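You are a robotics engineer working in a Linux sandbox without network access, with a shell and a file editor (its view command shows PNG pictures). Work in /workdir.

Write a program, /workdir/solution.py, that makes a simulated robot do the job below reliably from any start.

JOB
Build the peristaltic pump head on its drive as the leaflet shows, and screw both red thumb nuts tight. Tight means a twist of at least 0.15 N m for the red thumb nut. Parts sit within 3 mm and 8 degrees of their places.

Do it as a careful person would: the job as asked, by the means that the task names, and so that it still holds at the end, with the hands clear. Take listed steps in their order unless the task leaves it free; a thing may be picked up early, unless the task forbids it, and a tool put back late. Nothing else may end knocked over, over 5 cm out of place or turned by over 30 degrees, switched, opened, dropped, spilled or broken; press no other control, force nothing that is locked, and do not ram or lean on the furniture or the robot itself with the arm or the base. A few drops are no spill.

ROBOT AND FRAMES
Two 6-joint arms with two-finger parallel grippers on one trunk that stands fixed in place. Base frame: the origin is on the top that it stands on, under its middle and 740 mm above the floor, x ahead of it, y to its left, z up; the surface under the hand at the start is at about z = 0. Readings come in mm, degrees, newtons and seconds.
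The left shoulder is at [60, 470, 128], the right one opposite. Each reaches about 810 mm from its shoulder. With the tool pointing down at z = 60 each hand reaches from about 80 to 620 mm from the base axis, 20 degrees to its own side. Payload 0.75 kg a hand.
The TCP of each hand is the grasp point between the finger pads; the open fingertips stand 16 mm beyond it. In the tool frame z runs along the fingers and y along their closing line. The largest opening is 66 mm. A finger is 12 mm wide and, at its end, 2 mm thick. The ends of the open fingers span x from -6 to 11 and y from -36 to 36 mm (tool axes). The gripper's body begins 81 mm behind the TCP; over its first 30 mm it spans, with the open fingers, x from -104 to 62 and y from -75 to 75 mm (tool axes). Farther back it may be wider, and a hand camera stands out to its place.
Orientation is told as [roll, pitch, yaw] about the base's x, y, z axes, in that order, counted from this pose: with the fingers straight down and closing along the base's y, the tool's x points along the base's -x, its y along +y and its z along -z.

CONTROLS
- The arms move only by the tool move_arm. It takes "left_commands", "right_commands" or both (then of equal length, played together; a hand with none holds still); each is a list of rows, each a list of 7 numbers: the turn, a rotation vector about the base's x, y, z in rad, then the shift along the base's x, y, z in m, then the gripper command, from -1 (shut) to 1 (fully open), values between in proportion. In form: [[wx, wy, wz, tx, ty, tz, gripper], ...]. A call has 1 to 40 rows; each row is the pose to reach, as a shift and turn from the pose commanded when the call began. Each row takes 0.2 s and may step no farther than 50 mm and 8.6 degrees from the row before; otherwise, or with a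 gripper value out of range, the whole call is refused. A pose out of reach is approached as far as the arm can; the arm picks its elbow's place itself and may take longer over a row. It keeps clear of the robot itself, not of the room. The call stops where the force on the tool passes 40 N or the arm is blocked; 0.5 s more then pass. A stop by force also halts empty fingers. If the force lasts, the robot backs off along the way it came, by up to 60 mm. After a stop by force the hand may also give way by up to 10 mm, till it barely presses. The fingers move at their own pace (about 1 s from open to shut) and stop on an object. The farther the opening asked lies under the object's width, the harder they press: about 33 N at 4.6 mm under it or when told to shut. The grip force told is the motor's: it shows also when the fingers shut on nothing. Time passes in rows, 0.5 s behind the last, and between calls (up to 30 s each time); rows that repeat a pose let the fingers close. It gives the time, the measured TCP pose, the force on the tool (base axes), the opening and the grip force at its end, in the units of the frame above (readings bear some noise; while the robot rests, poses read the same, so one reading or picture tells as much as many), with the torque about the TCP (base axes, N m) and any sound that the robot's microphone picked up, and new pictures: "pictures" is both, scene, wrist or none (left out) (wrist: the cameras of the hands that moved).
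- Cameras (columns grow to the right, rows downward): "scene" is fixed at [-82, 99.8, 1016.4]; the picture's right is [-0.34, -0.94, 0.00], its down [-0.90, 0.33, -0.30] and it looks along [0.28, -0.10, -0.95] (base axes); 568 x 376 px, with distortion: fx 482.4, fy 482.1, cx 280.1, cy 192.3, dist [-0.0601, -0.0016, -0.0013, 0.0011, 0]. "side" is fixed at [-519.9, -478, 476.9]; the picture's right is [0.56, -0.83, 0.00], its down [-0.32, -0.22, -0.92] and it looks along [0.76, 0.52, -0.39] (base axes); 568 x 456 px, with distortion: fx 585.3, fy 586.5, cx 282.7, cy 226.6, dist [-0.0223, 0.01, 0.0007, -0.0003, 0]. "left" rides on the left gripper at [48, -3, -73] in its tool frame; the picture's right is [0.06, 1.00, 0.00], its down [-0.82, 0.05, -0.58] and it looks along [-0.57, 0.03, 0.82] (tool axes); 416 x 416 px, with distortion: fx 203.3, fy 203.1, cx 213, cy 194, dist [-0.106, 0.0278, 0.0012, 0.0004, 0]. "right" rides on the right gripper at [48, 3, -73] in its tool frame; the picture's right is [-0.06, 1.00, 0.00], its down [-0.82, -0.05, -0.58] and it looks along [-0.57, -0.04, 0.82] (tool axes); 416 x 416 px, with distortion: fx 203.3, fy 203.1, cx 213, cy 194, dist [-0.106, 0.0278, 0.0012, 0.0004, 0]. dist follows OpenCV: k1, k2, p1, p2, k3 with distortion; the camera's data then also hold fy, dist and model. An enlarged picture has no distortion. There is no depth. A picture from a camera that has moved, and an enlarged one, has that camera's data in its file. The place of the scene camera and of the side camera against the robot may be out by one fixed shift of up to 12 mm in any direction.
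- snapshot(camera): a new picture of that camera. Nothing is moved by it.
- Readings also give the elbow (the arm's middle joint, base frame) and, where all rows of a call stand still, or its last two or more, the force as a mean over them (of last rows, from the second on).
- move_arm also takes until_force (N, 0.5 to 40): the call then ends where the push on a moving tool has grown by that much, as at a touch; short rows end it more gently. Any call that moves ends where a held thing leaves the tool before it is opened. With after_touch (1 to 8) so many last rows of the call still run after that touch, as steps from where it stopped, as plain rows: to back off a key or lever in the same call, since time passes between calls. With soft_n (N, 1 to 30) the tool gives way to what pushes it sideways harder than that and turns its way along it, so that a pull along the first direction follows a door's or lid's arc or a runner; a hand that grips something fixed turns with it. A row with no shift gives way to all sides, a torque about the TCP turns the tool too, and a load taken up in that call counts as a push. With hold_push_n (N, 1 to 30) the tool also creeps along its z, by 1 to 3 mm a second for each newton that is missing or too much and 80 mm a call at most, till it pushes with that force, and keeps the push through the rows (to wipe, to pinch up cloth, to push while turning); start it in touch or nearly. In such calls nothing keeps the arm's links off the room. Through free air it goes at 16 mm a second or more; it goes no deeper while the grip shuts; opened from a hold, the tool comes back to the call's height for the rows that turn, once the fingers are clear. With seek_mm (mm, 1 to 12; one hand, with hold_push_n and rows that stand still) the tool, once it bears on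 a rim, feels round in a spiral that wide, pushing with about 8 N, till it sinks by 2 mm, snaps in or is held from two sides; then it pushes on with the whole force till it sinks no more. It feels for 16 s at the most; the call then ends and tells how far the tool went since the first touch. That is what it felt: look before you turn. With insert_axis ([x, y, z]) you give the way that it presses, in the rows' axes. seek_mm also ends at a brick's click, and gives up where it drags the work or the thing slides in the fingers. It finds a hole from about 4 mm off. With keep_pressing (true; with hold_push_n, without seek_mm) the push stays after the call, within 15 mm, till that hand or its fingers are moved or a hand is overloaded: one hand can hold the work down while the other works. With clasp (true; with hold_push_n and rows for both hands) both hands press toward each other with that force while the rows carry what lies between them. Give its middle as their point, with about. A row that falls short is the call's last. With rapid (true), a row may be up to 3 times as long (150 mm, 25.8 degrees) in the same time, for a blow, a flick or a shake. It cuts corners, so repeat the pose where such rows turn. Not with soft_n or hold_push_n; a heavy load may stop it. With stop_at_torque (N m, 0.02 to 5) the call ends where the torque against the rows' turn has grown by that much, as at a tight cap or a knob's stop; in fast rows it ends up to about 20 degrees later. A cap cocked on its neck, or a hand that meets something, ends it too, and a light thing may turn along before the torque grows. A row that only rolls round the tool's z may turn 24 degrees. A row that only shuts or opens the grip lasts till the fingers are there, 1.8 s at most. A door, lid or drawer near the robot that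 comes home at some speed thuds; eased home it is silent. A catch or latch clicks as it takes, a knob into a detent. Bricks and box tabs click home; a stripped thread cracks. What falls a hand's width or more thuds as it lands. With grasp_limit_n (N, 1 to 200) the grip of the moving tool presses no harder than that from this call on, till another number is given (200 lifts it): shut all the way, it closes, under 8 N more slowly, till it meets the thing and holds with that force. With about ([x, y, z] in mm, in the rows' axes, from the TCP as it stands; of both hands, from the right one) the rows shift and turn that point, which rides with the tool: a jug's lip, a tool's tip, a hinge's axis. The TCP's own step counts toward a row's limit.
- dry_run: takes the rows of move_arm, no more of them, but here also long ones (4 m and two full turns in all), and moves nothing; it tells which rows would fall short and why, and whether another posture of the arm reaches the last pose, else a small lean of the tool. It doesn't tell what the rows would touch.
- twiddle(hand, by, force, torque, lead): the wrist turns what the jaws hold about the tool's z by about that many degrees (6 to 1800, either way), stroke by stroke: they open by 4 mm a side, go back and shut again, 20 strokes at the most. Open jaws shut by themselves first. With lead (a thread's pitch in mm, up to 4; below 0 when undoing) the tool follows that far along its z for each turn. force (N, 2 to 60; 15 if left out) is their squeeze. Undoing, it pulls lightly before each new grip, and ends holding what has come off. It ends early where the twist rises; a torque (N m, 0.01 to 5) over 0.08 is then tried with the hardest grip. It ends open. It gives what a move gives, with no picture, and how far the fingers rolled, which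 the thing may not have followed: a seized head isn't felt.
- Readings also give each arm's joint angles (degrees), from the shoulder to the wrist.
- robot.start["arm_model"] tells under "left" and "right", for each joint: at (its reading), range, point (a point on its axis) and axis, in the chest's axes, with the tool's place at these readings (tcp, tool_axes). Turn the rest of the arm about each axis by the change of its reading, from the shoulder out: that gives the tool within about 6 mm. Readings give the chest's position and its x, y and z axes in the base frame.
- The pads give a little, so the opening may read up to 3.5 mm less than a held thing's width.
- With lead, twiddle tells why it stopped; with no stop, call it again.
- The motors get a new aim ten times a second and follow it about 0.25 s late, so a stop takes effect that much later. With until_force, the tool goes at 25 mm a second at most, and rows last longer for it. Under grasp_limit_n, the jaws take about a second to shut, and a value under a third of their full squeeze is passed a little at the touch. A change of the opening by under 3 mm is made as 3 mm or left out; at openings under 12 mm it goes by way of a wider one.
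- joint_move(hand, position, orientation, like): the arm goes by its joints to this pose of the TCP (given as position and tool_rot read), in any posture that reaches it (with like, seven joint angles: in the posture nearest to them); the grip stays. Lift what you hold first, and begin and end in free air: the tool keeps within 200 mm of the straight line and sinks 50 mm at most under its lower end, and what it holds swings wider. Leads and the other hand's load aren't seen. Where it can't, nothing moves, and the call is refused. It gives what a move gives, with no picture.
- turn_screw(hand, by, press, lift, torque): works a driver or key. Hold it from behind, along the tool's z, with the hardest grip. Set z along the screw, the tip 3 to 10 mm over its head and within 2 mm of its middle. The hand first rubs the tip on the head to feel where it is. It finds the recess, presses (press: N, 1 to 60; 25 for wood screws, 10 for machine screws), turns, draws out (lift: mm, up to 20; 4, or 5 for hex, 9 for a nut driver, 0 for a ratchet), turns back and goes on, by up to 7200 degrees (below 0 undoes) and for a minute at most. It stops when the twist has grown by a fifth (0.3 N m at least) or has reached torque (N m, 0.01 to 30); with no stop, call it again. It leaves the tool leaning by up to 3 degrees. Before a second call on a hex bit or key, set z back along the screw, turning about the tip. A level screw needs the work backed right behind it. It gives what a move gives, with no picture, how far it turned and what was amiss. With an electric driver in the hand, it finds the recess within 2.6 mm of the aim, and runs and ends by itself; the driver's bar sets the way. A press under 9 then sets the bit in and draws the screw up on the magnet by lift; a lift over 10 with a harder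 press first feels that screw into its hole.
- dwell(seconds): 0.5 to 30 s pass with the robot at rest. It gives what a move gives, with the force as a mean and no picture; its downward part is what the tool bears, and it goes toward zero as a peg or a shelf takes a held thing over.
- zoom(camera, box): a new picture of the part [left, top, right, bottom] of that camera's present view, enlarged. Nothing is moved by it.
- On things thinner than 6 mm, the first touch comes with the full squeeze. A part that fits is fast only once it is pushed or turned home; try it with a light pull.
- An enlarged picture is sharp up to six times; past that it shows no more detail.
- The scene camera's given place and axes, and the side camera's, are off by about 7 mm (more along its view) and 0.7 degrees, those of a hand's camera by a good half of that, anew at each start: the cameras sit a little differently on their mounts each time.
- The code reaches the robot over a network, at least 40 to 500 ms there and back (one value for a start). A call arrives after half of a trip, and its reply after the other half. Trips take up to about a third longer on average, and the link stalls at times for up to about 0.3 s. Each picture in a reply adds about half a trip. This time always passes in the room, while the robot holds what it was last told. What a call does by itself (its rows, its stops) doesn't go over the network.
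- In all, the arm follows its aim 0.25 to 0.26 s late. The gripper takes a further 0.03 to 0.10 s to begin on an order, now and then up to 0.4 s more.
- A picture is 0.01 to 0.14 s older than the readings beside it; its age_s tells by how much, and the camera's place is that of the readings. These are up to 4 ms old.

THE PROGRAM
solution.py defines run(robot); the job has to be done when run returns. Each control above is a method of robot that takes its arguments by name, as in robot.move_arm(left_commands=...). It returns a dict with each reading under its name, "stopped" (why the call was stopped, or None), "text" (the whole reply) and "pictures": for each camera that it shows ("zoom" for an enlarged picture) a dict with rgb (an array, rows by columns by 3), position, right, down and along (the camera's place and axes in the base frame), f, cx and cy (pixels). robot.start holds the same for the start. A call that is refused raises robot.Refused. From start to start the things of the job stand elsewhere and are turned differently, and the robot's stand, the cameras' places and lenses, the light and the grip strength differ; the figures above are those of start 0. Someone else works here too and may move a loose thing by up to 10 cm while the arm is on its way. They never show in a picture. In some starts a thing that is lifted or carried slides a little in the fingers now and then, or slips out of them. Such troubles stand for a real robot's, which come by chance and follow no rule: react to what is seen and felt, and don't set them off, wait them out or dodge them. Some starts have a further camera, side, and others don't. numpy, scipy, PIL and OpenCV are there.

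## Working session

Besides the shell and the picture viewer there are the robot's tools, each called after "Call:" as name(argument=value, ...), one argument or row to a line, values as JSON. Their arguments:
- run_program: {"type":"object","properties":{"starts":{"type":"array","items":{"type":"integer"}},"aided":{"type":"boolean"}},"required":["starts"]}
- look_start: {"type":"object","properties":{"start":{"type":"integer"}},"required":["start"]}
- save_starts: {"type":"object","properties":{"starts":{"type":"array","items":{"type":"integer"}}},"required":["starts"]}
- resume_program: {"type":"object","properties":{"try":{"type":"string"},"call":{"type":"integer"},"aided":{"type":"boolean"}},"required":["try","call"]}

Start 0 reads:
t: 0.0
left_position: [342.1, 95.1, 240.3]
left_tool_rot: [0.6, 0.4, -0.1]
left_ft_force: [0.1, 0.1, -0.3]
left_moment: [0.03, -0.01, 0.01]
left_gripper_width: 65.9
left_grip_force: 0.1
left_joint angles: [53.1, 24.4, 0.0, 53.4, 0.0, 102.9, 52.9]
left_elbow: [167.0, 327.1, 377.1]
right_position: [291.3, -201.9, 289.6]
right_tool_rot: [-0.2, 0.3, 0.1]
right_ft_force: [0.2, -0.3, -0.1]
right_moment: [-0.01, -0.04, -0.03]
right_gripper_width: 65.9
right_grip_force: 0.1
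right_joint angles: [49.2, 0.4, 0.0, 77.7, 0.1, 102.2, 49.1]
right_elbow: [100.0, -423.0, 428.3]
chest position: [0.1, 0.1, 128.1]
chest axes: [[1.0, -0.0002, 0.0], [0.0002, 1.0, 0.0], [0.0, 0.0, 1.0]]
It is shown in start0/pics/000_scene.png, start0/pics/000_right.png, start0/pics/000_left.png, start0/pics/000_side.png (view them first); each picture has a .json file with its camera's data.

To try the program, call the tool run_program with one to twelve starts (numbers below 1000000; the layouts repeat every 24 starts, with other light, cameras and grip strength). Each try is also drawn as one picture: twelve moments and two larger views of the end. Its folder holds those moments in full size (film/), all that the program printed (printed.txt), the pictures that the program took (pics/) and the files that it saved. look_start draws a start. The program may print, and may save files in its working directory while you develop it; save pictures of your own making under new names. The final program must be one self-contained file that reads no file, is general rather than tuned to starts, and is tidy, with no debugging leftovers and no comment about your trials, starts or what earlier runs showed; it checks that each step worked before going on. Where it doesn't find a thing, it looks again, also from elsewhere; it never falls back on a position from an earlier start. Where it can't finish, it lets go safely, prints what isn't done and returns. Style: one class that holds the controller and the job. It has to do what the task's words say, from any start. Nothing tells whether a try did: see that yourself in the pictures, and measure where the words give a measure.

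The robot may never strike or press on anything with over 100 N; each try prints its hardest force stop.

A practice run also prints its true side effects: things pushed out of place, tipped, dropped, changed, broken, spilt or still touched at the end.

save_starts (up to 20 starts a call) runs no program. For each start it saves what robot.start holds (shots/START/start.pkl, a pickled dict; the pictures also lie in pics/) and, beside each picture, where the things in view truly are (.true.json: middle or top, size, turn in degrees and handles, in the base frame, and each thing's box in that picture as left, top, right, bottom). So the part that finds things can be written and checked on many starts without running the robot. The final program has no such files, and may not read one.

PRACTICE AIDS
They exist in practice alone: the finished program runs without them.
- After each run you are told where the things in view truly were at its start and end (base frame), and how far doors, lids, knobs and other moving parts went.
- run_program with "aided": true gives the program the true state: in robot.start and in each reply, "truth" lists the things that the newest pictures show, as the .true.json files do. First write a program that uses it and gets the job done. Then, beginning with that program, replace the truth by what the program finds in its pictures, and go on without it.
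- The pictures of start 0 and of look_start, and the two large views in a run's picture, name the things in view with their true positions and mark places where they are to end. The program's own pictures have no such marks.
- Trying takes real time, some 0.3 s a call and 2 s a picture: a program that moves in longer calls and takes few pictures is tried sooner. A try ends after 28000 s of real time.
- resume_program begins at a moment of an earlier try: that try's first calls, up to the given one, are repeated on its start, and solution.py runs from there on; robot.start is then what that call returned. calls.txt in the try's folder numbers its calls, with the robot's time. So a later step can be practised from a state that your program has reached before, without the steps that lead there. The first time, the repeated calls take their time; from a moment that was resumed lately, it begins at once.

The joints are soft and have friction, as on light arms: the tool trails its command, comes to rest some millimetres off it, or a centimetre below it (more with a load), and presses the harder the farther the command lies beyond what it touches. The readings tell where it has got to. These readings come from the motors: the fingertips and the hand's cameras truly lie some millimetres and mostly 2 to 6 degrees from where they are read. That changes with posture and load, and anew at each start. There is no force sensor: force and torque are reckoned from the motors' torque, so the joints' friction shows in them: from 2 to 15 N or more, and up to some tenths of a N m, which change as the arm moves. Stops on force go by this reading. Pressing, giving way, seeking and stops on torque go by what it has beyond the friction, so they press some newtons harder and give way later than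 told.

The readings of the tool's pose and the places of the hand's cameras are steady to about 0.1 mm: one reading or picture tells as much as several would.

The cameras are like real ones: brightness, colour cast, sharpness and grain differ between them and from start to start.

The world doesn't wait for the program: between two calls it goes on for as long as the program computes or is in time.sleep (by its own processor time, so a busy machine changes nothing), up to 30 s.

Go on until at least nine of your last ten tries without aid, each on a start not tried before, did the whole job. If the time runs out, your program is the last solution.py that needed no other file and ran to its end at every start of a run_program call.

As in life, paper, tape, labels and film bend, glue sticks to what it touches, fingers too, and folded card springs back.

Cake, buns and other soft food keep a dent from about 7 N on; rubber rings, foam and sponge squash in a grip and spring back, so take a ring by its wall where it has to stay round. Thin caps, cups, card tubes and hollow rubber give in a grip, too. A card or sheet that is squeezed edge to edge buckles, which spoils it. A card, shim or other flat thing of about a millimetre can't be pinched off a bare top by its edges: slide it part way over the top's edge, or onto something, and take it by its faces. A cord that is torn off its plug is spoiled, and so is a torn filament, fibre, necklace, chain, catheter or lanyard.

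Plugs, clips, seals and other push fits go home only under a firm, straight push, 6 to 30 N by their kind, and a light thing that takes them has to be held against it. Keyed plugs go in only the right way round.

```bash
cd /workdir; ls -laR . | head -50; for f in start0/pics/*.json; do echo $f; cat $f; echo; done; nproc; free -g; python3 -V; pip list 2>/dev/null
```

```text
.:
total 16
drwxr-xr-x  4 agent agent 4096 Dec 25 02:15 .
drwxr-xr-x 22 root  root  4096 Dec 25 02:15 ..
drwxr-xr-x  2 agent agent 4096 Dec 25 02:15 pics
drwxr-xr-x  3 agent agent 4096 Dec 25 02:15 start0

./pics:
total 8
drwxr-xr-x 2 agent agent 4096 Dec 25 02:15 .
drwxr-xr-x 4 agent agent 4096 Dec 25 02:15 ..

./start0:
total 12
drwxr-xr-x 3 agent agent 4096 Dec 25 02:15 .
drwxr-xr-x 4 agent agent 4096 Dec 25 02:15 ..
drwxr-xr-x 2 agent agent 4096 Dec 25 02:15 pics

./start0/pics:
total 1164
drwxr-xr-x 2 agent agent   4096 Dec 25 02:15 .
drwxr-xr-x 3 agent agent   4096 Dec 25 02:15 ..
-rw-r--r-- 1 agent agent    271 Jan  1  1970 000_left.json
-rw-r--r-- 1 agent agent 211127 Jan  1  1970 000_left.png
-rw-r--r-- 1 agent agent    275 Jan  1  1970 000_right.json
-rw-r--r-- 1 agent agent 201093 Jan  1  1970 000_right.png
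-rw-r--r-- 1 agent agent    276 Jan  1  1970 000_scene.json
-rw-r--r-- 1 agent agent 326014 Jan  1  1970 000_scene.png
-rw-r--r-- 1 agent agent    274 Jan  1  1970 000_side.json
-rw-r--r-- 1 agent agent 421151 Jan  1  1970 000_side.png
start0/pics/000_left.json
{"position": [295.1, 91.8, 314.0], "right": [-0.0587, 0.9983, 0.0117], "down": [0.8201, 0.0415, 0.5707], "along": [0.5693, 0.0431, -0.8211], "f": 203.3, "cx": 213.0, "cy": 194.0, "fy": 203.1, "dist": [-0.106, 0.0278, 0.0012, 0.0004, 0], "model": "radial", "age_s": 0.037}
start0/pics/000_right.json
{"position": [244.2, -199.5, 362.7], "right": [0.0582, 0.9983, -0.0036], "down": [0.8191, -0.0458, 0.5718], "along": [0.5706, -0.0362, -0.8204], "f": 203.3, "cx": 213.0, "cy": 194.0, "fy": 203.1, "dist": [-0.106, 0.0278, 0.0012, 0.0004, 0], "model": "radial", "age_s": 0.027}
start0/pics/000_scene.json
{"position": [-82.0, 99.8, 1016.4], "right": [-0.3442, -0.9389, 0.0], "down": [-0.8963, 0.3286, -0.2977], "along": [0.2795, -0.1025, -0.9547], "f": 482.4, "cx": 280.1, "cy": 192.3, "fy": 482.1, "dist": [-0.0601, -0.0016, -0.0013, 0.0011, 0], "model": "radial", "age_s": 0.027}
start0/pics/000_side.json
{"position": [-519.9, -478.0, 476.9], "right": [0.5642, -0.8257, 0.0], "down": [-0.3192, -0.2181, -0.9222], "along": [0.7614, 0.5203, -0.3867], "f": 585.3, "cx": 282.7, "cy": 226.6, "fy": 586.5, "dist": [-0.0223, 0.01, 0.0007, -0.0003, 0], "model": "radial", "age_s": 0.038}
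2
               total        used        free      shared  buff/cache   available
Mem:               3           0           3           0           0           3
Swap:              0           0           0
Python 3.13.15
```

View /workdir/start0/pics/000_scene.png

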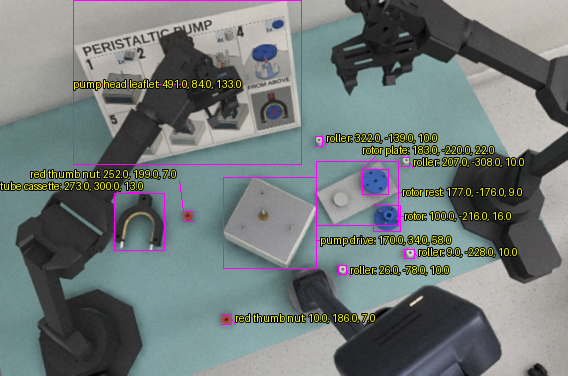

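View /workdir/start0/pics/000_right.png

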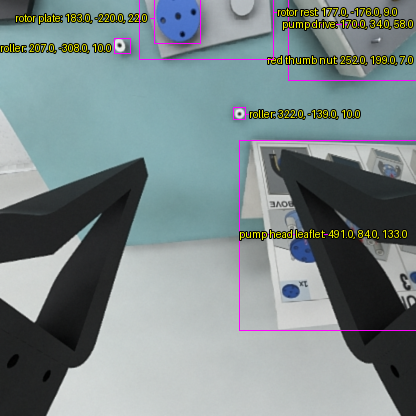

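View /workdir/start0/pics/000_left.png

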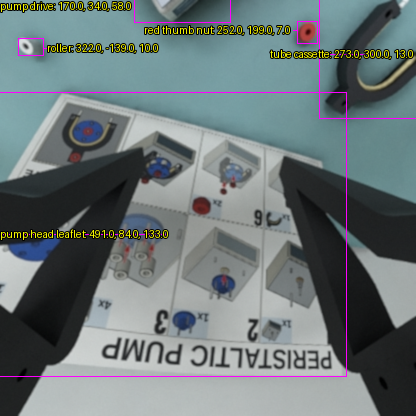

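View /workdir/start0/pics/000_side.png

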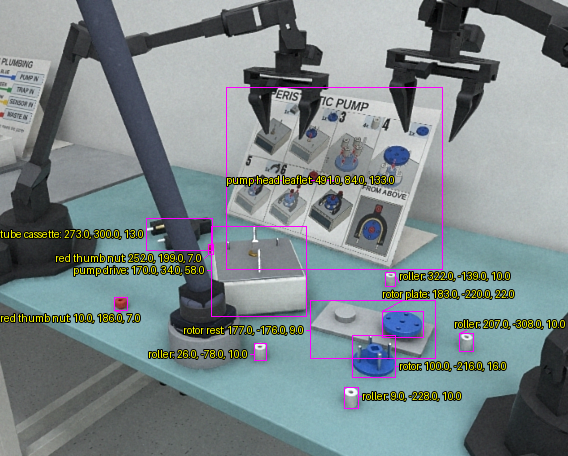

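Call:
save_starts(
  starts=[0,1,2,3,4,5,6,7,8,9,10,11,12,13,14,15,16,17,18,19],
)

```text
shots/0: start.pkl, pics/000_scene.true.json, pics/000_right.true.json, pics/000_left.true.json, pics/000_side.true.json
shots/1: start.pkl, pics/000_scene.true.json, pics/000_right.true.json, pics/000_left.true.json, pics/000_side.true.json
shots/2: start.pkl, pics/000_scene.true.json, pics/000_right.true.json, pics/000_left.true.json, pics/000_side.true.json
shots/3: start.pkl, pics/000_scene.true.json, pics/000_right.true.json, pics/000_left.true.json, pics/000_side.true.json
shots/4: start.pkl, pics/000_scene.true.json, pics/000_right.true.json, pics/000_left.true.json, pics/000_side.true.json
shots/5: start.pkl, pics/000_scene.true.json, pics/000_right.true.json, pics/000_left.true.json, pics/000_side.true.json
shots/6: start.pkl, pics/000_scene.true.json, pics/000_right.true.json, pics/000_left.true.json, pics/000_side.true.json
shots/7: start.pkl, pics/000_scene.true.json, pics/000_right.true.json, pics/000_left.true.json, pics/000_side.true.json
shots/8: start.pkl, pics/000_scene.true.json, pics/000_right.true.json, pics/000_left.true.json, pics/000_side.true.json
shots/9: start.pkl, pics/000_scene.true.json, pics/000_right.true.json, pics/000_left.true.json, pics/000_side.true.json
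shots/10: start.pkl, pics/000_scene.true.json, pics/000_right.true.json, pics/000_left.true.json, pics/000_side.true.json
shots/11: start.pkl, pics/000_scene.true.json, pics/000_right.true.json, pics/000_left.true.json, pics/000_side.true.json
shots/12: start.pkl, pics/000_scene.true.json, pics/000_right.true.json, pics/000_left.true.json, pics/000_side.true.json
shots/13: start.pkl, pics/000_scene.true.json, pics/000_right.true.json, pics/000_left.true.json, pics/000_side.true.json
shots/14: start.pkl, pics/000_scene.true.json, pics/000_right.true.json, pics/000_left.true.json, pics/000_side.true.json
shots/15: start.pkl, pics/000_scene.true.json, pics/000_right.true.json, pics/000_left.true.json, pics/000_side.true.json
shots/16: start.pkl, pics/000_scene.true.json, pics/000_right.true.json, pics/000_left.true.json, pics/000_side.true.json
shots/17: start.pkl, pics/000_scene.true.json, pics/000_right.true.json, pics/000_left.true.json, pics/000_side.true.json
shots/18: start.pkl, pics/000_scene.true.json, pics/000_right.true.json, pics/000_left.true.json, pics/000_side.true.json
shots/19: start.pkl, pics/000_scene.true.json, pics/000_right.true.json, pics/000_left.true.json, pics/000_side.true.json
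```

```bash
cd /workdir; ls shots/0 shots/0/pics; cat shots/0/pics/*scene.true.json; python3 -c "
import numpy, scipy, cv2, PIL; print(numpy.__version__, scipy.__version__, cv2.__version__, PIL.__version__)
import pickle
d=pickle.load(open('shots/0/start.pkl','rb'))
for k,v in d.items():
    if k!='pictures': print(k,':',v)
for k,v in d['pictures'].items(): print(k,{a:(b if a!='rgb' else b.shape) for a,b in v.items()})
"
```

```text
shots/0:
pics
start.pkl

shots/0/pics:
000_left.json
000_left.png
000_left.true.json
000_right.json
000_right.png
000_right.true.json
000_scene.json
000_scene.png
000_scene.true.json
000_side.json
000_side.png
000_side.true.json
{"time_s": 0.0, "things": [{"name": "pump drive", "centre": [170.0, 34.0, 58.0], "size": [140.0, 152.0, 116.0], "yaw": 133.0, "tilt": 0, "foot_top_z": [0.0, 116.0], "box": [223, 177, 316, 268]}, {"name": "rotor", "centre": [100.0, -216.0, 16.0], "size": [58.0, 58.0, 32.0], "yaw": -48.0, "tilt": 0, "foot_top_z": [0.0, 32.0], "box": [373, 205, 400, 231]}, {"name": "rotor plate", "centre": [183.0, -220.0, 22.0], "size": [58.0, 58.0, 8.0], "yaw": -82.0, "tilt": 0, "foot_top_z": [18.0, 26.0], "box": [362, 169, 388, 194]}, {"name": "roller", "centre": [9.0, -228.0, 10.0], "size": [16.0, 16.0, 19.0], "yaw": 84.0, "tilt": 0, "foot_top_z": [0.0, 19.0], "box": [404, 249, 414, 258]}, {"name": "roller", "centre": [322.0, -139.0, 10.0], "size": [16.0, 16.0, 19.0], "yaw": -126.0, "tilt": 0, "foot_top_z": [0.0, 19.0], "box": [315, 136, 322, 146]}, {"name": "roller", "centre": [207.0, -308.0, 10.0], "size": [16.0, 16.0, 19.0], "yaw": 178.0, "tilt": 0, "foot_top_z": [0.0, 19.0], "box": [401, 157, 409, 166]}, {"name": "roller", "centre": [26.0, -78.0, 10.0], "size": [16.0, 16.0, 19.0], "yaw": 92.0, "tilt": 0, "foot_top_z": [0.0, 19.0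], "box": [338, 265, 346, 274]}, {"name": "tube cassette", "centre": [273.0, 300.0, 13.0], "size": [98.0, 125.0, 26.0], "yaw": -115.0, "tilt": 0, "foot_top_z": [0.0, 26.0], "box": [114, 193, 164, 250]}, {"name": "red thumb nut", "centre": [10.0, 186.0, 7.0], "size": [20.0, 20.0, 14.0], "yaw": 55.0, "tilt": 0, "foot_top_z": [0.0, 14.0], "box": [221, 314, 231, 324]}, {"name": "red thumb nut", "centre": [252.0, 199.0, 7.0], "size": [20.0, 20.0, 14.0], "yaw": -87.0, "tilt": 0, "foot_top_z": [0.0, 14.0], "box": [183, 211, 193, 221]}, {"name": "pump head leaflet", "centre": [491.0, 84.0, 133.0], "size": [420.0, 193.0, 265.0], "yaw": -96.0, "tilt": 0, "foot_top_z": [0.0, 265.0], "box": [73, 0, 301, 164]}, {"name": "rotor rest", "centre": [177.0, -176.0, 9.0], "size": [168.0, 84.0, 18.0], "yaw": -82.0, "tilt": 0, "foot_top_z": [0.0, 18.0], "box": [316, 161, 398, 225]}]}2.3.5 1.16.1 4.12.0 12.3.0
stopped : None
text : t: 0.0
left_position: [342.1, 95.1, 240.3]
left_tool_rot: [0.6, 0.4, -0.1]
left_ft_force: [0.1, 0.1, -0.3]
left_moment: [0.03, -0.01, 0.01]
left_gripper_width: 65.9
left_grip_force: 0.1
left_joint angles: [53.1, 24.4, 0.0, 53.4, 0.0, 102.9, 52.9]
left_elbow: [167.0, 327.1, 377.1]
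right_position: [291.3, -201.9, 289.6]
right_tool_rot: [-0.2, 0.3, 0.1]
right_ft_force: [0.2, -0.3, -0.1]
right_moment: [-0.01, -0.04, -0.03]
right_gripper_width: 65.9
right_grip_force: 0.1
right_joint angles: [49.2, 0.4, 0.0, 77.7, 0.1, 102.2, 49.1]
right_elbow: [100.0, -423.0, 428.3]
chest position: [0.1, 0.1, 128.1]
chest axes: [[1.0, -0.0002, 0.0], [0.0002, 1.0, 0.0], [0.0, 0.0, 1.0]]
t : 0.0
left_position : [342.1, 95.1, 240.3]
left_tool_rot : [0.6, 0.4, -0.1]
left_ft_force : [0.1, 0.1, -0.3]
left_moment : [0.03, -0.01, 0.01]
left_gripper_width : 65.9
left_grip_force : 0.1
left_joint angles : [53.1, 24.4, 0.0, 53.4, 0.0, 102.9, 52.9]
left_elbow : [167.0, 327.1, 377.1]
right_position : [291.3, -201.9, 289.6]
right_tool_rot : [-0.2, 0.3, 0.1]
right_ft_force : [0.2, -0.3, -0.1]
right_moment : [-0.01, -0.04, -0.03]
right_gripper_width : 65.9
right_grip_force : 0.1
right_joint angles : [49.2, 0.4, 0.0, 77.7, 0.1, 102.2, 49.1]
right_elbow : [100.0, -423.0, 428.3]
chest position : [0.1, 0.1, 128.1]
chest axes : [[1.0, -0.0002, 0.0], [0.0002, 1.0, 0.0], [0.0, 0.0, 1.0]]
arm_model : {'left': {'at': [53.07, 24.42, 0.0, 53.41, -0.04, 102.9, 52.93], 'range': [[-175.0, 175.0], [-104.0, 70.0], [0.0, 0.0], [2.0, 178.0], [-175.0, 175.0], [-105.0, 126.0], [-175.0, 175.0]], 'point': [[60.0, 470.0, -48.0], [60.0, 470.0, 0.0], [60.0, 470.0, 0.0], [167.1, 327.5, 248.6], [284.6, 171.2, 290.8], [343.3, 93.1, 311.8], [342.6, 94.2, 207.1]], 'axis': [[0.0, 0.0, -1.0], [0.7994, 0.6008, 0.0], [0.0, 0.0, 0.0], [0.7994, 0.6008, 0.0], [-0.5873, 0.7814, -0.2109], [0.7993, 0.601, 0.0007], [0.0071, -0.0106, 0.9999]], 'slides': [False, False, False, False, False, False, False], 'tcp': [342.0, 95.2, 112.1], 'tool_axes': [[-1.0, 0.0015, 0.0063], [0.0016, 0.9999, 0.0106], [-0.0063, 0.0106, -0.9999]]}, 'right':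 {'at': [49.2, 0.44, 0.0, 77.69, 0.09, 102.23, 49.1], 'range': [[-175.0, 175.0], [-104.0, 70.0], [0.0, 0.0], [2.0, 178.0], [-175.0, 175.0], [-105.0, 126.0], [-175.0, 175.0]], 'point': [[60.0, -470.0, -48.0], [60.0, -470.0, 0.0], [60.0, -470.0, 0.0], [100.4, -423.2, 299.6], [228.3, -275.0, 340.7], [292.3, -200.9, 361.2], [291.7, -201.3, 256.5]], 'axis': [[0.0, 0.0, 1.0], [-0.757, 0.6534, 0.0], [0.0, 0.0, 0.0], [-0.757, 0.6534, 0.0], [0.6394, 0.7408, 0.2056], [-0.7572, 0.6532, 0.0015], [-0.0053, -0.0039, -1.0]], 'slides': [False, False, False, False, False, False, False], 'tcp': [291.3, -201.7, 161.5], 'tool_axes': [[-1.0, -0.0013, 0.0045], [-0.0013, 1.0, -0.0039], [-0.0045, -0.0039, -1.0]]}}
scene {'position': array([ -82. ,   99.8, 1016.4]), 'right': array([-0.3442, -0.9389,  0.    ]), 'down': array([-0.8963,  0.3286, -0.2977]), 'along': array([ 0.2795, -0.1025, -0.9547]), 'f': 482.4, 'cx': 280.1, 'cy': 192.3, 'fy': 482.1, 'dist': array([-0.0601, -0.0016, -0.0013,  0.0011,  0.    ]), 'model': 'radial', 'age_s': 0.027, 'rgb': (376, 568, 3)}
right {'position': array([ 244.2, -199.5,  362.7]), 'right': array([ 0.0582,  0.9983, -0.0036]), 'down': array([ 0.8191, -0.0458,  0.5718]), 'along': array([ 0.5706, -0.0362, -0.8204]), 'f': 203.3, 'cx': 213.0, 'cy': 194.0, 'fy': 203.1, 'dist': array([-0.106 ,  0.0278,  0.0012,  0.0004,  0.    ]), 'model': 'radial', 'age_s': 0.027, 'rgb': (416, 416, 3)}
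left {'position': array([295.1,  91.8, 314. ]), 'right': array([-0.0587,  0.9983,  0.0117]), 'down': array([0.8201, 0.0415, 0.5707]), 'along': array([ 0.5693,  0.0431, -0.8211]), 'f': 203.3, 'cx': 213.0, 'cy': 194.0, 'fy': 203.1, 'dist': array([-0.106 ,  0.0278,  0.0012,  0.0004,  0.    ]), 'model': 'radial', 'age_s': 0.037, 'rgb': (416, 416, 3)}
side {'position': array([-519.9, -478. ,  476.9]), 'right': array([ 0.5642, -0.8257,  0.    ]), 'down': array([-0.3192, -0.2181, -0.9222]), 'along': array([ 0.7614,  0.5203, -0.3867]), 'f': 585.3, 'cx': 282.7, 'cy': 226.6, 'fy': 586.5, 'dist': array([-0.0223,  0.01  ,  0.0007, -0.0003,  0.    ]), 'model': 'radial', 'age_s': 0.038, 'rgb': (456, 568, 3)}
```

```bash
cd /workdir; cat > solution.py <<'E'
import numpy as np
def run(robot):
    # clear the view of the leaflet
    rows=[[0,0,0,-0.01*i,0.02*i,0.005*i,1] for i in range(1,11)]
    rr=[[0,0,0,-0.01*i,-0.015*i,0.00*i,1] for i in range(1,11)]
    r=robot.move_arm(left_commands=rows,right_commands=rr,pictures='both')
    print(r['text'])
    for cam,box in [('side',[225,85,445,270]),('side',[250,100,345,180]),('side',[330,100,440,185]),('side',[225,150,335,240]),('side',[320,170,420,260]),
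       ('side',[205,220,315,320]),('side',[305,295,445,415]),('side',[140,205,220,260]),('side',[100,285,140,320]),
       ('scene',[73,0,301,164]),('scene',[75,30,195,115]),('scene',[180,10,300,100]),('scene',[90,90,205,165]),('scene',[195,75,305,160]),
       ('scene',[220,175,320,270]),('scene',[310,150,420,240]),('scene',[105,185,200,255])]:
        z=robot.zoom(camera=cam,box=box)
        print(z['text'][-300:], {k:(v if k!='rgb' else v.shape) for k,v in z['pictures']['zoom'].items()})
E
python3 - <<'E'
import json,cv2,numpy as np
ims=[cv2.imread(f'shots/{i}/pics/000_scene.png') for i in range(20)]
print([im.shape for im in ims])
ims=[cv2.resize(im,(568,376)) for im in ims]
for k in range(2):
    cv2.imwrite(f'/workdir/pics/sc{k}.png',np.vstack([np.hstack(ims[k*9+3*j:k*9+3*j+3]) for j in range(3)]))
E
```

```text
[(376, 568, 3), (376, 568, 3), (376, 568, 3), (376, 568, 3), (376, 568, 3), (376, 568, 3), (376, 568, 3), (376, 568, 3), (376, 568, 3), (376, 568, 3), (376, 568, 3), (376, 568, 3), (376, 568, 3), (376, 568, 3), (376, 568, 3), (376, 568, 3), (376, 568, 3), (376, 568, 3), (376, 568, 3), (376, 568, 3)]
```

Call:
run_program(
  starts=[0],
  aided=true,
)

```text
start 0: the program ran to its end; ended at 15 s after 18 calls; force stops 0; side effects: none; picture: runs/002_start0/film.png
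truly, at the start (base frame, mm): pump drive middle [170.0, 34.0, 58.0], turned 133.0 degrees; rotor middle [100.0, -216.0, 16.0], turned -48.0 degrees; rotor plate middle [183.0, -220.0, 22.0], turned -82.0 degrees; roller middle [9.0, -228.0, 10.0], turned 84.0 degrees; roller middle [322.0, -139.0, 10.0], turned -126.0 degrees; roller middle [207.0, -308.0, 10.0], turned 178.0 degrees; roller middle [26.0, -78.0, 10.0], turned 92.0 degrees; tube cassette middle [273.0, 300.0, 13.0], turned -115.0 degrees; red thumb nut middle [10.0, 186.0, 7.0], turned 55.0 degrees; red thumb nut middle [252.0, 199.0, 7.0], turned -87.0 degrees; pump head leaflet middle [491.0, 84.0, 133.0], turned -96.0 degrees; rotor rest middle [177.0, -176.0, 9.0], turned -82.0 degrees
truly, at the end (base frame, mm): pump drive middle [170.0, 34.0, 58.0], turned 133.0 degrees; rotor middle [100.0, -216.0, 16.0], turned -48.0 degrees; rotor plate middle [183.0, -220.0, 22.0], turned -82.0 degrees; roller middle [9.0, -228.0, 10.0], turned 84.0 degrees; roller middle [322.0, -139.0, 10.0], turned -126.0 degrees; roller middle [207.0, -308.0, 10.0], turned 178.0 degrees; roller middle [26.0, -78.0, 10.0], turned 92.0 degrees; tube cassette middle [273.0, 300.0, 13.0], turned -115.0 degrees; red thumb nut middle [10.0, 186.0, 7.0], turned 55.0 degrees; red thumb nut middle [252.0, 199.0, 7.0], turned -87.0 degrees; rotor rest middle [177.0, -176.0, 9.0], turned -82.0 degrees; pump head leaflet middle [491.0, 84.0, 133.0], turned -96.0 degrees
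'f': 7585.2, 'cx': 2395.9, 'cy': -756.4, 'age_s': 0.055, 'rgb': (453, 568, 3)}
2.24 times; it has an f, cx and cy of its own {'position': array([ -82. ,   99.8, 1016.4]), 'right': array([-0.3442, -0.9389,  0.    ]), 'down': array([-0.8963,  0.3286, -0.2977]), 'along': array([ 0.2795, -0.1025, -0.9547]), 'f': 1080.6, 'cx': 497.6, 'cy': 439.9, 'age_s': 0.046, 'rgb': (377, 568, 3)}
4.29 times; it has an f, cx and cy of its own {'position': array([ -82. ,   99.8, 1016.4]), 'right': array([-0.3442, -0.9389,  0.    ]), 'down': array([-0.8963,  0.3286, -0.2977]), 'along': array([ 0.2795, -0.1025, -0.9547]), 'f': 2071.2, 'cx': 916.3, 'cy': 709.7, 'age_s': 0.051, 'rgb': (377, 568, 3)}
4.10 times; it has an f, cx and cy of its own {'position': array([ -82. ,   99.8, 1016.4]), 'right': array([-0.3442, -0.9389,  0.    ]), 'down': array([-0.8963,  0.3286, -0.2977]), 'along': array([ 0.2795, -0.1025, -0.9547]), 'f': 1979.4, 'cx': 450.8, 'cy': 756.1, 'age_s': 0.033, 'rgb': (377, 568, 3)}
4.84 times; it has an f, cx and cy of its own {'position': array([ -82. ,   99.8, 1016.4]), 'right': array([-0.3442, -0.9389,  0.    ]), 'down': array([-0.8963,  0.3286, -0.2977]), 'along': array([ 0.2795, -0.1025, -0.9547]), 'f': 2332.6, 'cx': 931.7, 'cy': 504.6, 'age_s': 0.039, 'rgb': (377, 568, 3)}
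4.40 times; it has an f, cx and cy of its own {'position': array([ -82. ,   99.8, 1016.4]), 'right': array([-0.3442, -0.9389,  0.    ]), 'down': array([-0.8963,  0.3286, -0.2977]), 'along': array([ 0.2795, -0.1025, -0.9547]), 'f': 2120.4, 'cx': 417.2, 'cy': 518.5, 'age_s': 0.044, 'rgb': (377, 568, 3)}
3.95 times; it has an f, cx and cy of its own {'position': array([ -82. ,   99.8, 1016.4]), 'right': array([-0.3442, -0.9389,  0.    ]), 'down': array([-0.8963,  0.3286, -0.2977]), 'along': array([ 0.2795, -0.1025, -0.9547]), 'f': 1905.4, 'cx': 324.1, 'cy': 68.3, 'age_s': 0.04, 'rgb': (377, 568, 3)}
4.16 times; it has an f, cx and cy of its own {'position': array([ -82. ,   99.8, 1016.4]), 'right': array([-0.3442, -0.9389,  0.    ]), 'down': array([-0.8963,  0.3286, -0.2977]), 'along': array([ 0.2795, -0.1025, -0.9547]), 'f': 2005.3, 'cx': -70.6, 'cy': 176.5, 'age_s': 0.056, 'rgb': (377, 568, 3)}
5.32 times; it has an f, cx and cy of its own {'position': array([ -82. ,   99.8, 1016.4]), 'right': array([-0.3442, -0.9389,  0.    ]), 'down': array([-0.8963,  0.3286, -0.2977]), 'along': array([ 0.2795, -0.1025, -0.9547]), 'f': 2564.9, 'cx': 968.0, 'cy': 38.7, 'age_s': 0.024, 'rgb': (377, 568, 3)}
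```

Call:
save_starts(
  starts=[20,21,22,23,24,25,26,27,28,29,30,31,32,33,34,35,36,37,38,39],
)

```text
shots/20: start.pkl, pics/000_scene.true.json, pics/000_right.true.json, pics/000_left.true.json, pics/000_side.true.json
shots/21: start.pkl, pics/000_scene.true.json, pics/000_right.true.json, pics/000_left.true.json, pics/000_side.true.json
shots/22: start.pkl, pics/000_scene.true.json, pics/000_right.true.json, pics/000_left.true.json, pics/000_side.true.json
shots/23: start.pkl, pics/000_scene.true.json, pics/000_right.true.json, pics/000_left.true.json, pics/000_side.true.json
shots/24: start.pkl, pics/000_scene.true.json, pics/000_right.true.json, pics/000_left.true.json, pics/000_side.true.json
shots/25: start.pkl, pics/000_scene.true.json, pics/000_right.true.json, pics/000_left.true.json, pics/000_side.true.json
shots/26: start.pkl, pics/000_scene.true.json, pics/000_right.true.json, pics/000_left.true.json, pics/000_side.true.json
shots/27: start.pkl, pics/000_scene.true.json, pics/000_right.true.json, pics/000_left.true.json, pics/000_side.true.json
shots/28: start.pkl, pics/000_scene.true.json, pics/000_right.true.json, pics/000_left.true.json, pics/000_side.true.json
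shots/29: start.pkl, pics/000_scene.true.json, pics/000_right.true.json, pics/000_left.true.json, pics/000_side.true.json
shots/30: start.pkl, pics/000_scene.true.json, pics/000_right.true.json, pics/000_left.true.json, pics/000_side.true.json
shots/31: start.pkl, pics/000_scene.true.json, pics/000_right.true.json, pics/000_left.true.json, pics/000_side.true.json
shots/32: start.pkl, pics/000_scene.true.json, pics/000_right.true.json, pics/000_left.true.json, pics/000_side.true.json
shots/33: start.pkl, pics/000_scene.true.json, pics/000_right.true.json, pics/000_left.true.json, pics/000_side.true.json
shots/34: start.pkl, pics/000_scene.true.json, pics/000_right.true.json, pics/000_left.true.json, pics/000_side.true.json
shots/35: start.pkl, pics/000_scene.true.json, pics/000_right.true.json, pics/000_left.true.json, pics/000_side.true.json
shots/36: start.pkl, pics/000_scene.true.json, pics/000_right.true.json, pics/000_left.true.json, pics/000_side.true.json
shots/37: start.pkl, pics/000_scene.true.json, pics/000_right.true.json, pics/000_left.true.json, pics/000_side.true.json
shots/38: start.pkl, pics/000_scene.true.json, pics/000_right.true.json, pics/000_left.true.json, pics/000_side.true.json
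shots/39: start.pkl, pics/000_scene.true.json, pics/000_right.true.json, pics/000_left.true.json, pics/000_side.true.json
```

```bash
cd /workdir; ls -R runs | head -80; head -c 5000 runs/002_start0/printed.txt; cat runs/002_start0/calls.txt
```

```text
runs:
002_start0

runs/002_start0:
calls.txt
film
film.png
pics
printed.txt
solution.py

runs/002_start0/film:
00_0s.png
01_0s.png
02_3s.png
03_3s.png
04_3s.png
05_8s.png
06_8s.png
07_13s.png
08_13s.png
09_13s.png
10_15s.png
11_15s.png

runs/002_start0/pics:
000_left.json
000_left.png
000_right.json
000_right.png
000_scene.json
000_scene.png
000_side.json
000_side.png
001_left.json
001_left.png
001_right.json
001_right.png
001_scene.json
001_scene.png
002_zoom.json
002_zoom.png
003_zoom.json
003_zoom.png
004_zoom.json
004_zoom.png
005_zoom.json
005_zoom.png
006_zoom.json
006_zoom.png
007_zoom.json
007_zoom.png
008_zoom.json
008_zoom.png
010_zoom.json
010_zoom.png
011_zoom.json
011_zoom.png
012_zoom.json
012_zoom.png
013_zoom.json
013_zoom.png
014_zoom.json
014_zoom.png
015_zoom.json
015_zoom.png
016_zoom.json
016_zoom.png
017_zoom.json
017_zoom.png
019_zoom.json
019_zoom.png
020_zoom.json
020_zoom.png
t: 2.7
left_position: [245.2, 291.6, 293.8]
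left_tool_rot: [0.3, 0.2, -0.1]
left_ft_force: [2.8, -4.2, 1.7]
left_moment: [-0.15, -0.11, 0.01]
left_gripper_width: 65.9
left_grip_force: 0.2
left_joint angles: [44.0, -17.8, 0.0, 95.9, 0.0, 102.3, 43.8]
left_elbow: [34.9, 494.1, 432.0]
right_position: [194.2, -348.8, 292.7]
right_tool_rot: [0.1, 0.0, 0.0]
right_ft_force: [2.2, 3.1, 2.1]
right_moment: [0.16, -0.16, 0.0]
right_gripper_width: 65.9
right_grip_force: 0.0
right_joint angles: [42.0, -32.1, 0.0, 106.9, 0.1, 105.2, 41.9]
right_elbow: [-21.1, -543.1, 414.1]
left joints allow a turn about the tool's z of: [210.0, -130.0]
right joints allow a turn about the tool's z of: [130.0, -210.0]
chest position: [0.1, 0.1, 128.1]
chest axes: [[1.0, 0.0, 0.0], [0.0, 1.0, 0.0], [0.0, 0.0, 1.0]]
2.45 times; it has an f, cx and cy of its own {'position': array([-519.9, -478. ,  476.9]), 'right': array([ 0.5642, -0.8257,  0.    ]), 'down': array([-0.3192, -0.2181, -0.9222]), 'along': array([ 0.7614,  0.5203, -0.3867]), 'f': 1432.3, 'cx': 155.4, 'cy': 346.9, 'age_s': 0.048, 'rgb': (453, 568, 3)}
5.66 times; it has an f, cx and cy of its own {'position': array([-519.9, -478. ,  476.9]), 'right': array([ 0.5642, -0.8257,  0.    ]), 'down': array([-0.3192, -0.2181, -0.9222]), 'along': array([ 0.7614,  0.5203, -0.3867]), 'f': 3313.7, 'cx': 199.9, 'cy': 716.5, 'age_s': 0.051, 'rgb': (453, 568, 3)}
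5.14 times; it has an f, cx and cy of its own {'position': array([-519.9, -478. ,  476.9]), 'right': array([ 0.5642, -0.8257,  0.    ]), 'down': array([-0.3192, -0.2181, -0.9222]), 'along': array([ 0.7614,  0.5203, -0.3867]), 'f': 3010.4, 'cx': -243.7, 'cy': 659.2, 'age_s': 0.043, 'rgb': (453, 568, 3)}
5.04 times; it has an f, cx and cy of its own {'position': array([-519.9, -478. ,  476.9]), 'right': array([ 0.5642, -0.8257,  0.    ]), 'down': array([-0.3192, -0.2181, -0.9222]), 'along': array([ 0.7614,  0.5203, -0.3867]), 'f': 2950.2, 'cx': 297.5, 'cy': 385.6, 'age_s': 0.038, 'rgb': (453, 568, 3)}
5.04 times; it has an f, cx and cy of its own {'position': array([-519.9, -478. ,  476.9]), 'right': array([ 0.5642, -0.8257,  0.    ]), 'down': array([-0.3192, -0.2181, -0.9222]), 'along': array([ 0.7614,  0.5203, -0.3867]), 'f': 2950.2, 'cx': -156.7, 'cy': 285.0, 'age_s': 0.037, 'rgb': (453, 568, 3)}
4.54 times; it has an f, cx and cy of its own {'position': array([-519.9, -478. ,  476.9]), 'right': array([ 0.5642, -0.8257,  0.    ]), 'down': array([-0.3192, -0.2181, -0.9222]), 'along': array([ 0.7614,  0.5203, -0.3867]), 'f': 2656.4, 'cx': 386.9, 'cy': 29.9, 'age_s': 0.035, 'rgb': (453, 568, 3)}
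3.77 times; it has an f, cx and cy of its own {'position': array([-519.9, -478. ,  476.9]), 'right': array([ 0.5642, -0.8257,  0.    ]), 'down': array([-0.3192, -0.2181, -0.9222]), 'along': array([ 0.7614,  0.5203, -0.3867]), 'f': 2204.7, 'cx': -64.9, 'cy': -257.4, 'age_s': 0.041, 'rgb': (453, 568, 3)}
7.08 times; it has an f, cx and cy of its own {'position': array([-519.9, -478. ,  476.9]), 'right': array([ 0.5642, -0.8257,  0.    ]), 'down': array([-0.3192, -0.2181, -0.9222]), 'along': array([ 0.7614,  0.5203, -0.3867]), 'f': 4145.4, 'cx': 1011.8, 'cy': 184.9, 'age_s': 0.037, 'rgb': (453, 568, 3)}
12.96 times; it has an f, cx and cy of its own {'position': array([-519.9, -478. ,  476.9]), 'right': array([ 0.5642, -0.8257,  0.    ]), 'down': array([-0.3192, -0.2181, -0.9222]), 'along': array([ 0.7614,  0.5203, -0.3867]), 'f': 7585.2, 'cx': 2395.9, 'cy': -756.4, 'age_s': 0.055, 'rgb': (453, 568, 3)}
2.24 times; it has an f, cx and cy of its own {'position': array([ -82. ,   99.8, 1016.4]), 'right': array([-0.3442, -0.9389,  0.    ]), 'down': array([-0.8963,  0.3286, -0.2977]), 'along': array([ 0.2795, -0.1025, -0.9547]), 'f': 1080.6, 'cx': 497.6, 'cy': 439.9, 'age_s': 0.046, 'rgb': (377, 568, 3)}
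4.29 times; it has an f, cx and cy of its own {'position': array([ -82. ,   99.8, 1016.4]), 'right': array([-0.3442, -0.9389,  0.    ]), 'down': array([-0.8963,  0.3286, -0.2977]), 'along': array([ 0.2795, -0.1025, -0.9547]), 'f': 2071.2, 'cx': 916.3, 'cy': 709.7, 'age_s': 0.051, 'rgb': (377, 568, 3)}
4.10 times; it has an f, cx and cy of its own {'position': array([ -82. ,   99.8, 1016.4]), 'right': array([-0.3442, -0.9389,  0.    ]), 'down': array([-0.8963,  0.3286, -0.2977]), 'along': array([ 0.2795, -0.1025, -0.9547]), 'f': 1979.4, 'cx': 450.8, 'cy': 756.1, 'age_s': 0.033, 'rgb': (377, 568, 3)}
4.84 times; it has an f, cx and cy of its own {'position': array([ -82. ,   99.8, 1016.4]), 'right': array([-0.3442, -0.9389,  0.    ]), 'down': array([-0.8963,  0.3286, -0.2977]), 'along': array([ 0.2795, -0.1025, -0.9547]), 'f': 2332.6, 'cx': 931.7, 'cy': 504.6, 'age_s': 0.039, 'rgb': (377, 568, 3)}
4.40 times; it has an f, cx and cy of its own {'position': array([ -82. ,   99.8, 1016.4]), 'right': array([-0.3442, -0.9389,  0.    ]), 'down': array([-0.8963,  0.3286, -0.2977]), 'along': array([ 0.2795, -0.1025, -0.9547]), 'f': 2120.4, 'cx': 417.2, 'cy': 5181 2.7 s move_arm
2 3.8 s zoom
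3 4.4 s zoom
4 5.1 s zoom
5 5.8 s zoom
6 6.5 s zoom
7 7.2 s zoom
8 7.8 s zoom
9 8.5 s zoom
10 9.1 s zoom
11 9.8 s zoom
12 10.4 s zoom
13 11.1 s zoom
14 11.7 s zoom
15 12.3 s zoom
16 13.0 s zoom
17 13.6 s zoom
18 14.3 s zoom
```

View /workdir/pics/sc0.png

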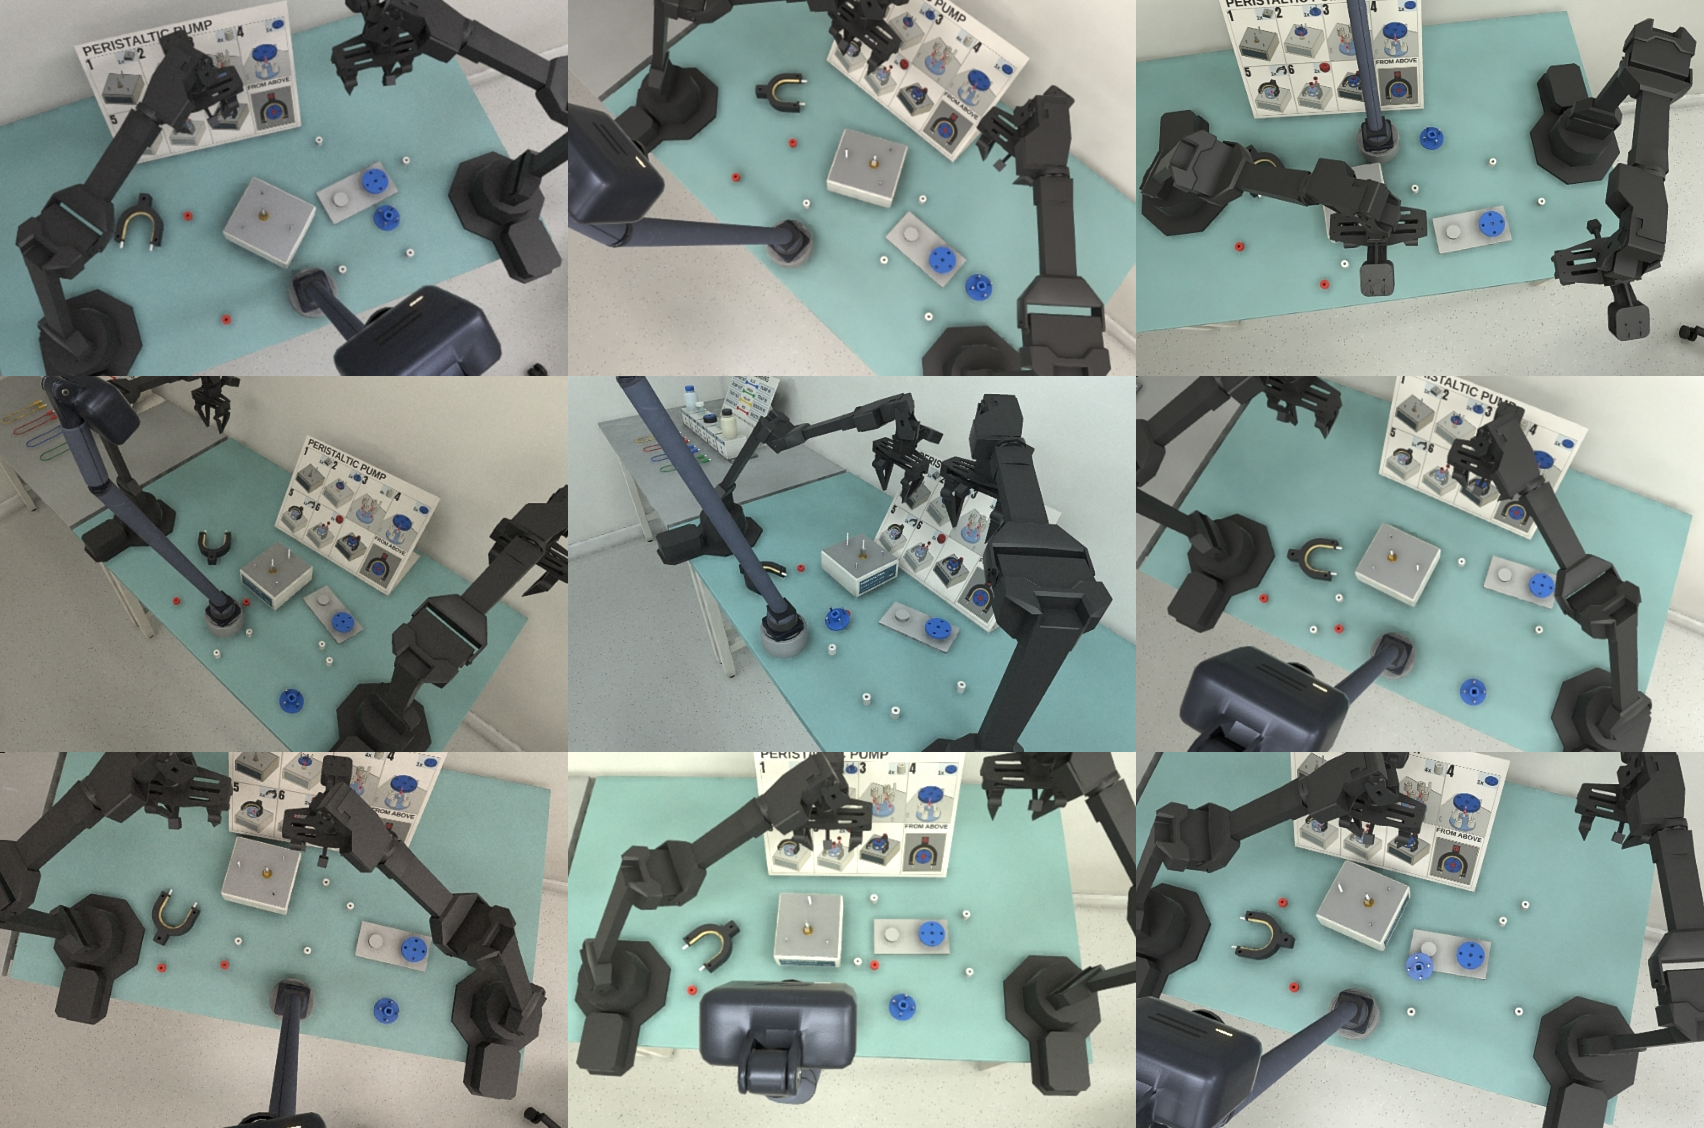

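```bash
cd /workdir; cat > mont.py <<'E'
import sys,cv2,numpy as np
def mont(out,files,nc=3,size=None):
    ims=[cv2.imread(f) if isinstance(f,str) else f for f in files]
    if size: ims=[cv2.resize(i,size,interpolation=cv2.INTER_AREA) for i in ims]
    h=max(i.shape[0] for i in ims); w=max(i.shape[1] for i in ims)
    nr=(len(ims)+nc-1)//nc
    M=np.zeros((nr*h,nc*w,3),np.uint8)
    for k,i in enumerate(ims):
        M[(k//nc)*h:(k//nc)*h+i.shape[0],(k%nc)*w:(k%nc)*w+i.shape[1]]=i
        if isinstance(files[k],str): cv2.putText(M,files[k].split('/')[-1][:-4],((k%nc)*w+3,(k//nc)*h+14),0,0.45,(0,255,255),1)
    cv2.imwrite(out,M)
if __name__=='__main__':
    mont(sys.argv[1],sys.argv[3:],int(sys.argv[2]))
E
p=runs/002_start0/pics; python3 mont.py pics/a.png 3 $p/00[2-8]_zoom.png $p/01[01]_zoom.png; python3 mont.py pics/b.png 3 $p/01[2-9]_zoom.png $p/020_zoom.png
```

```text
(no output)
```

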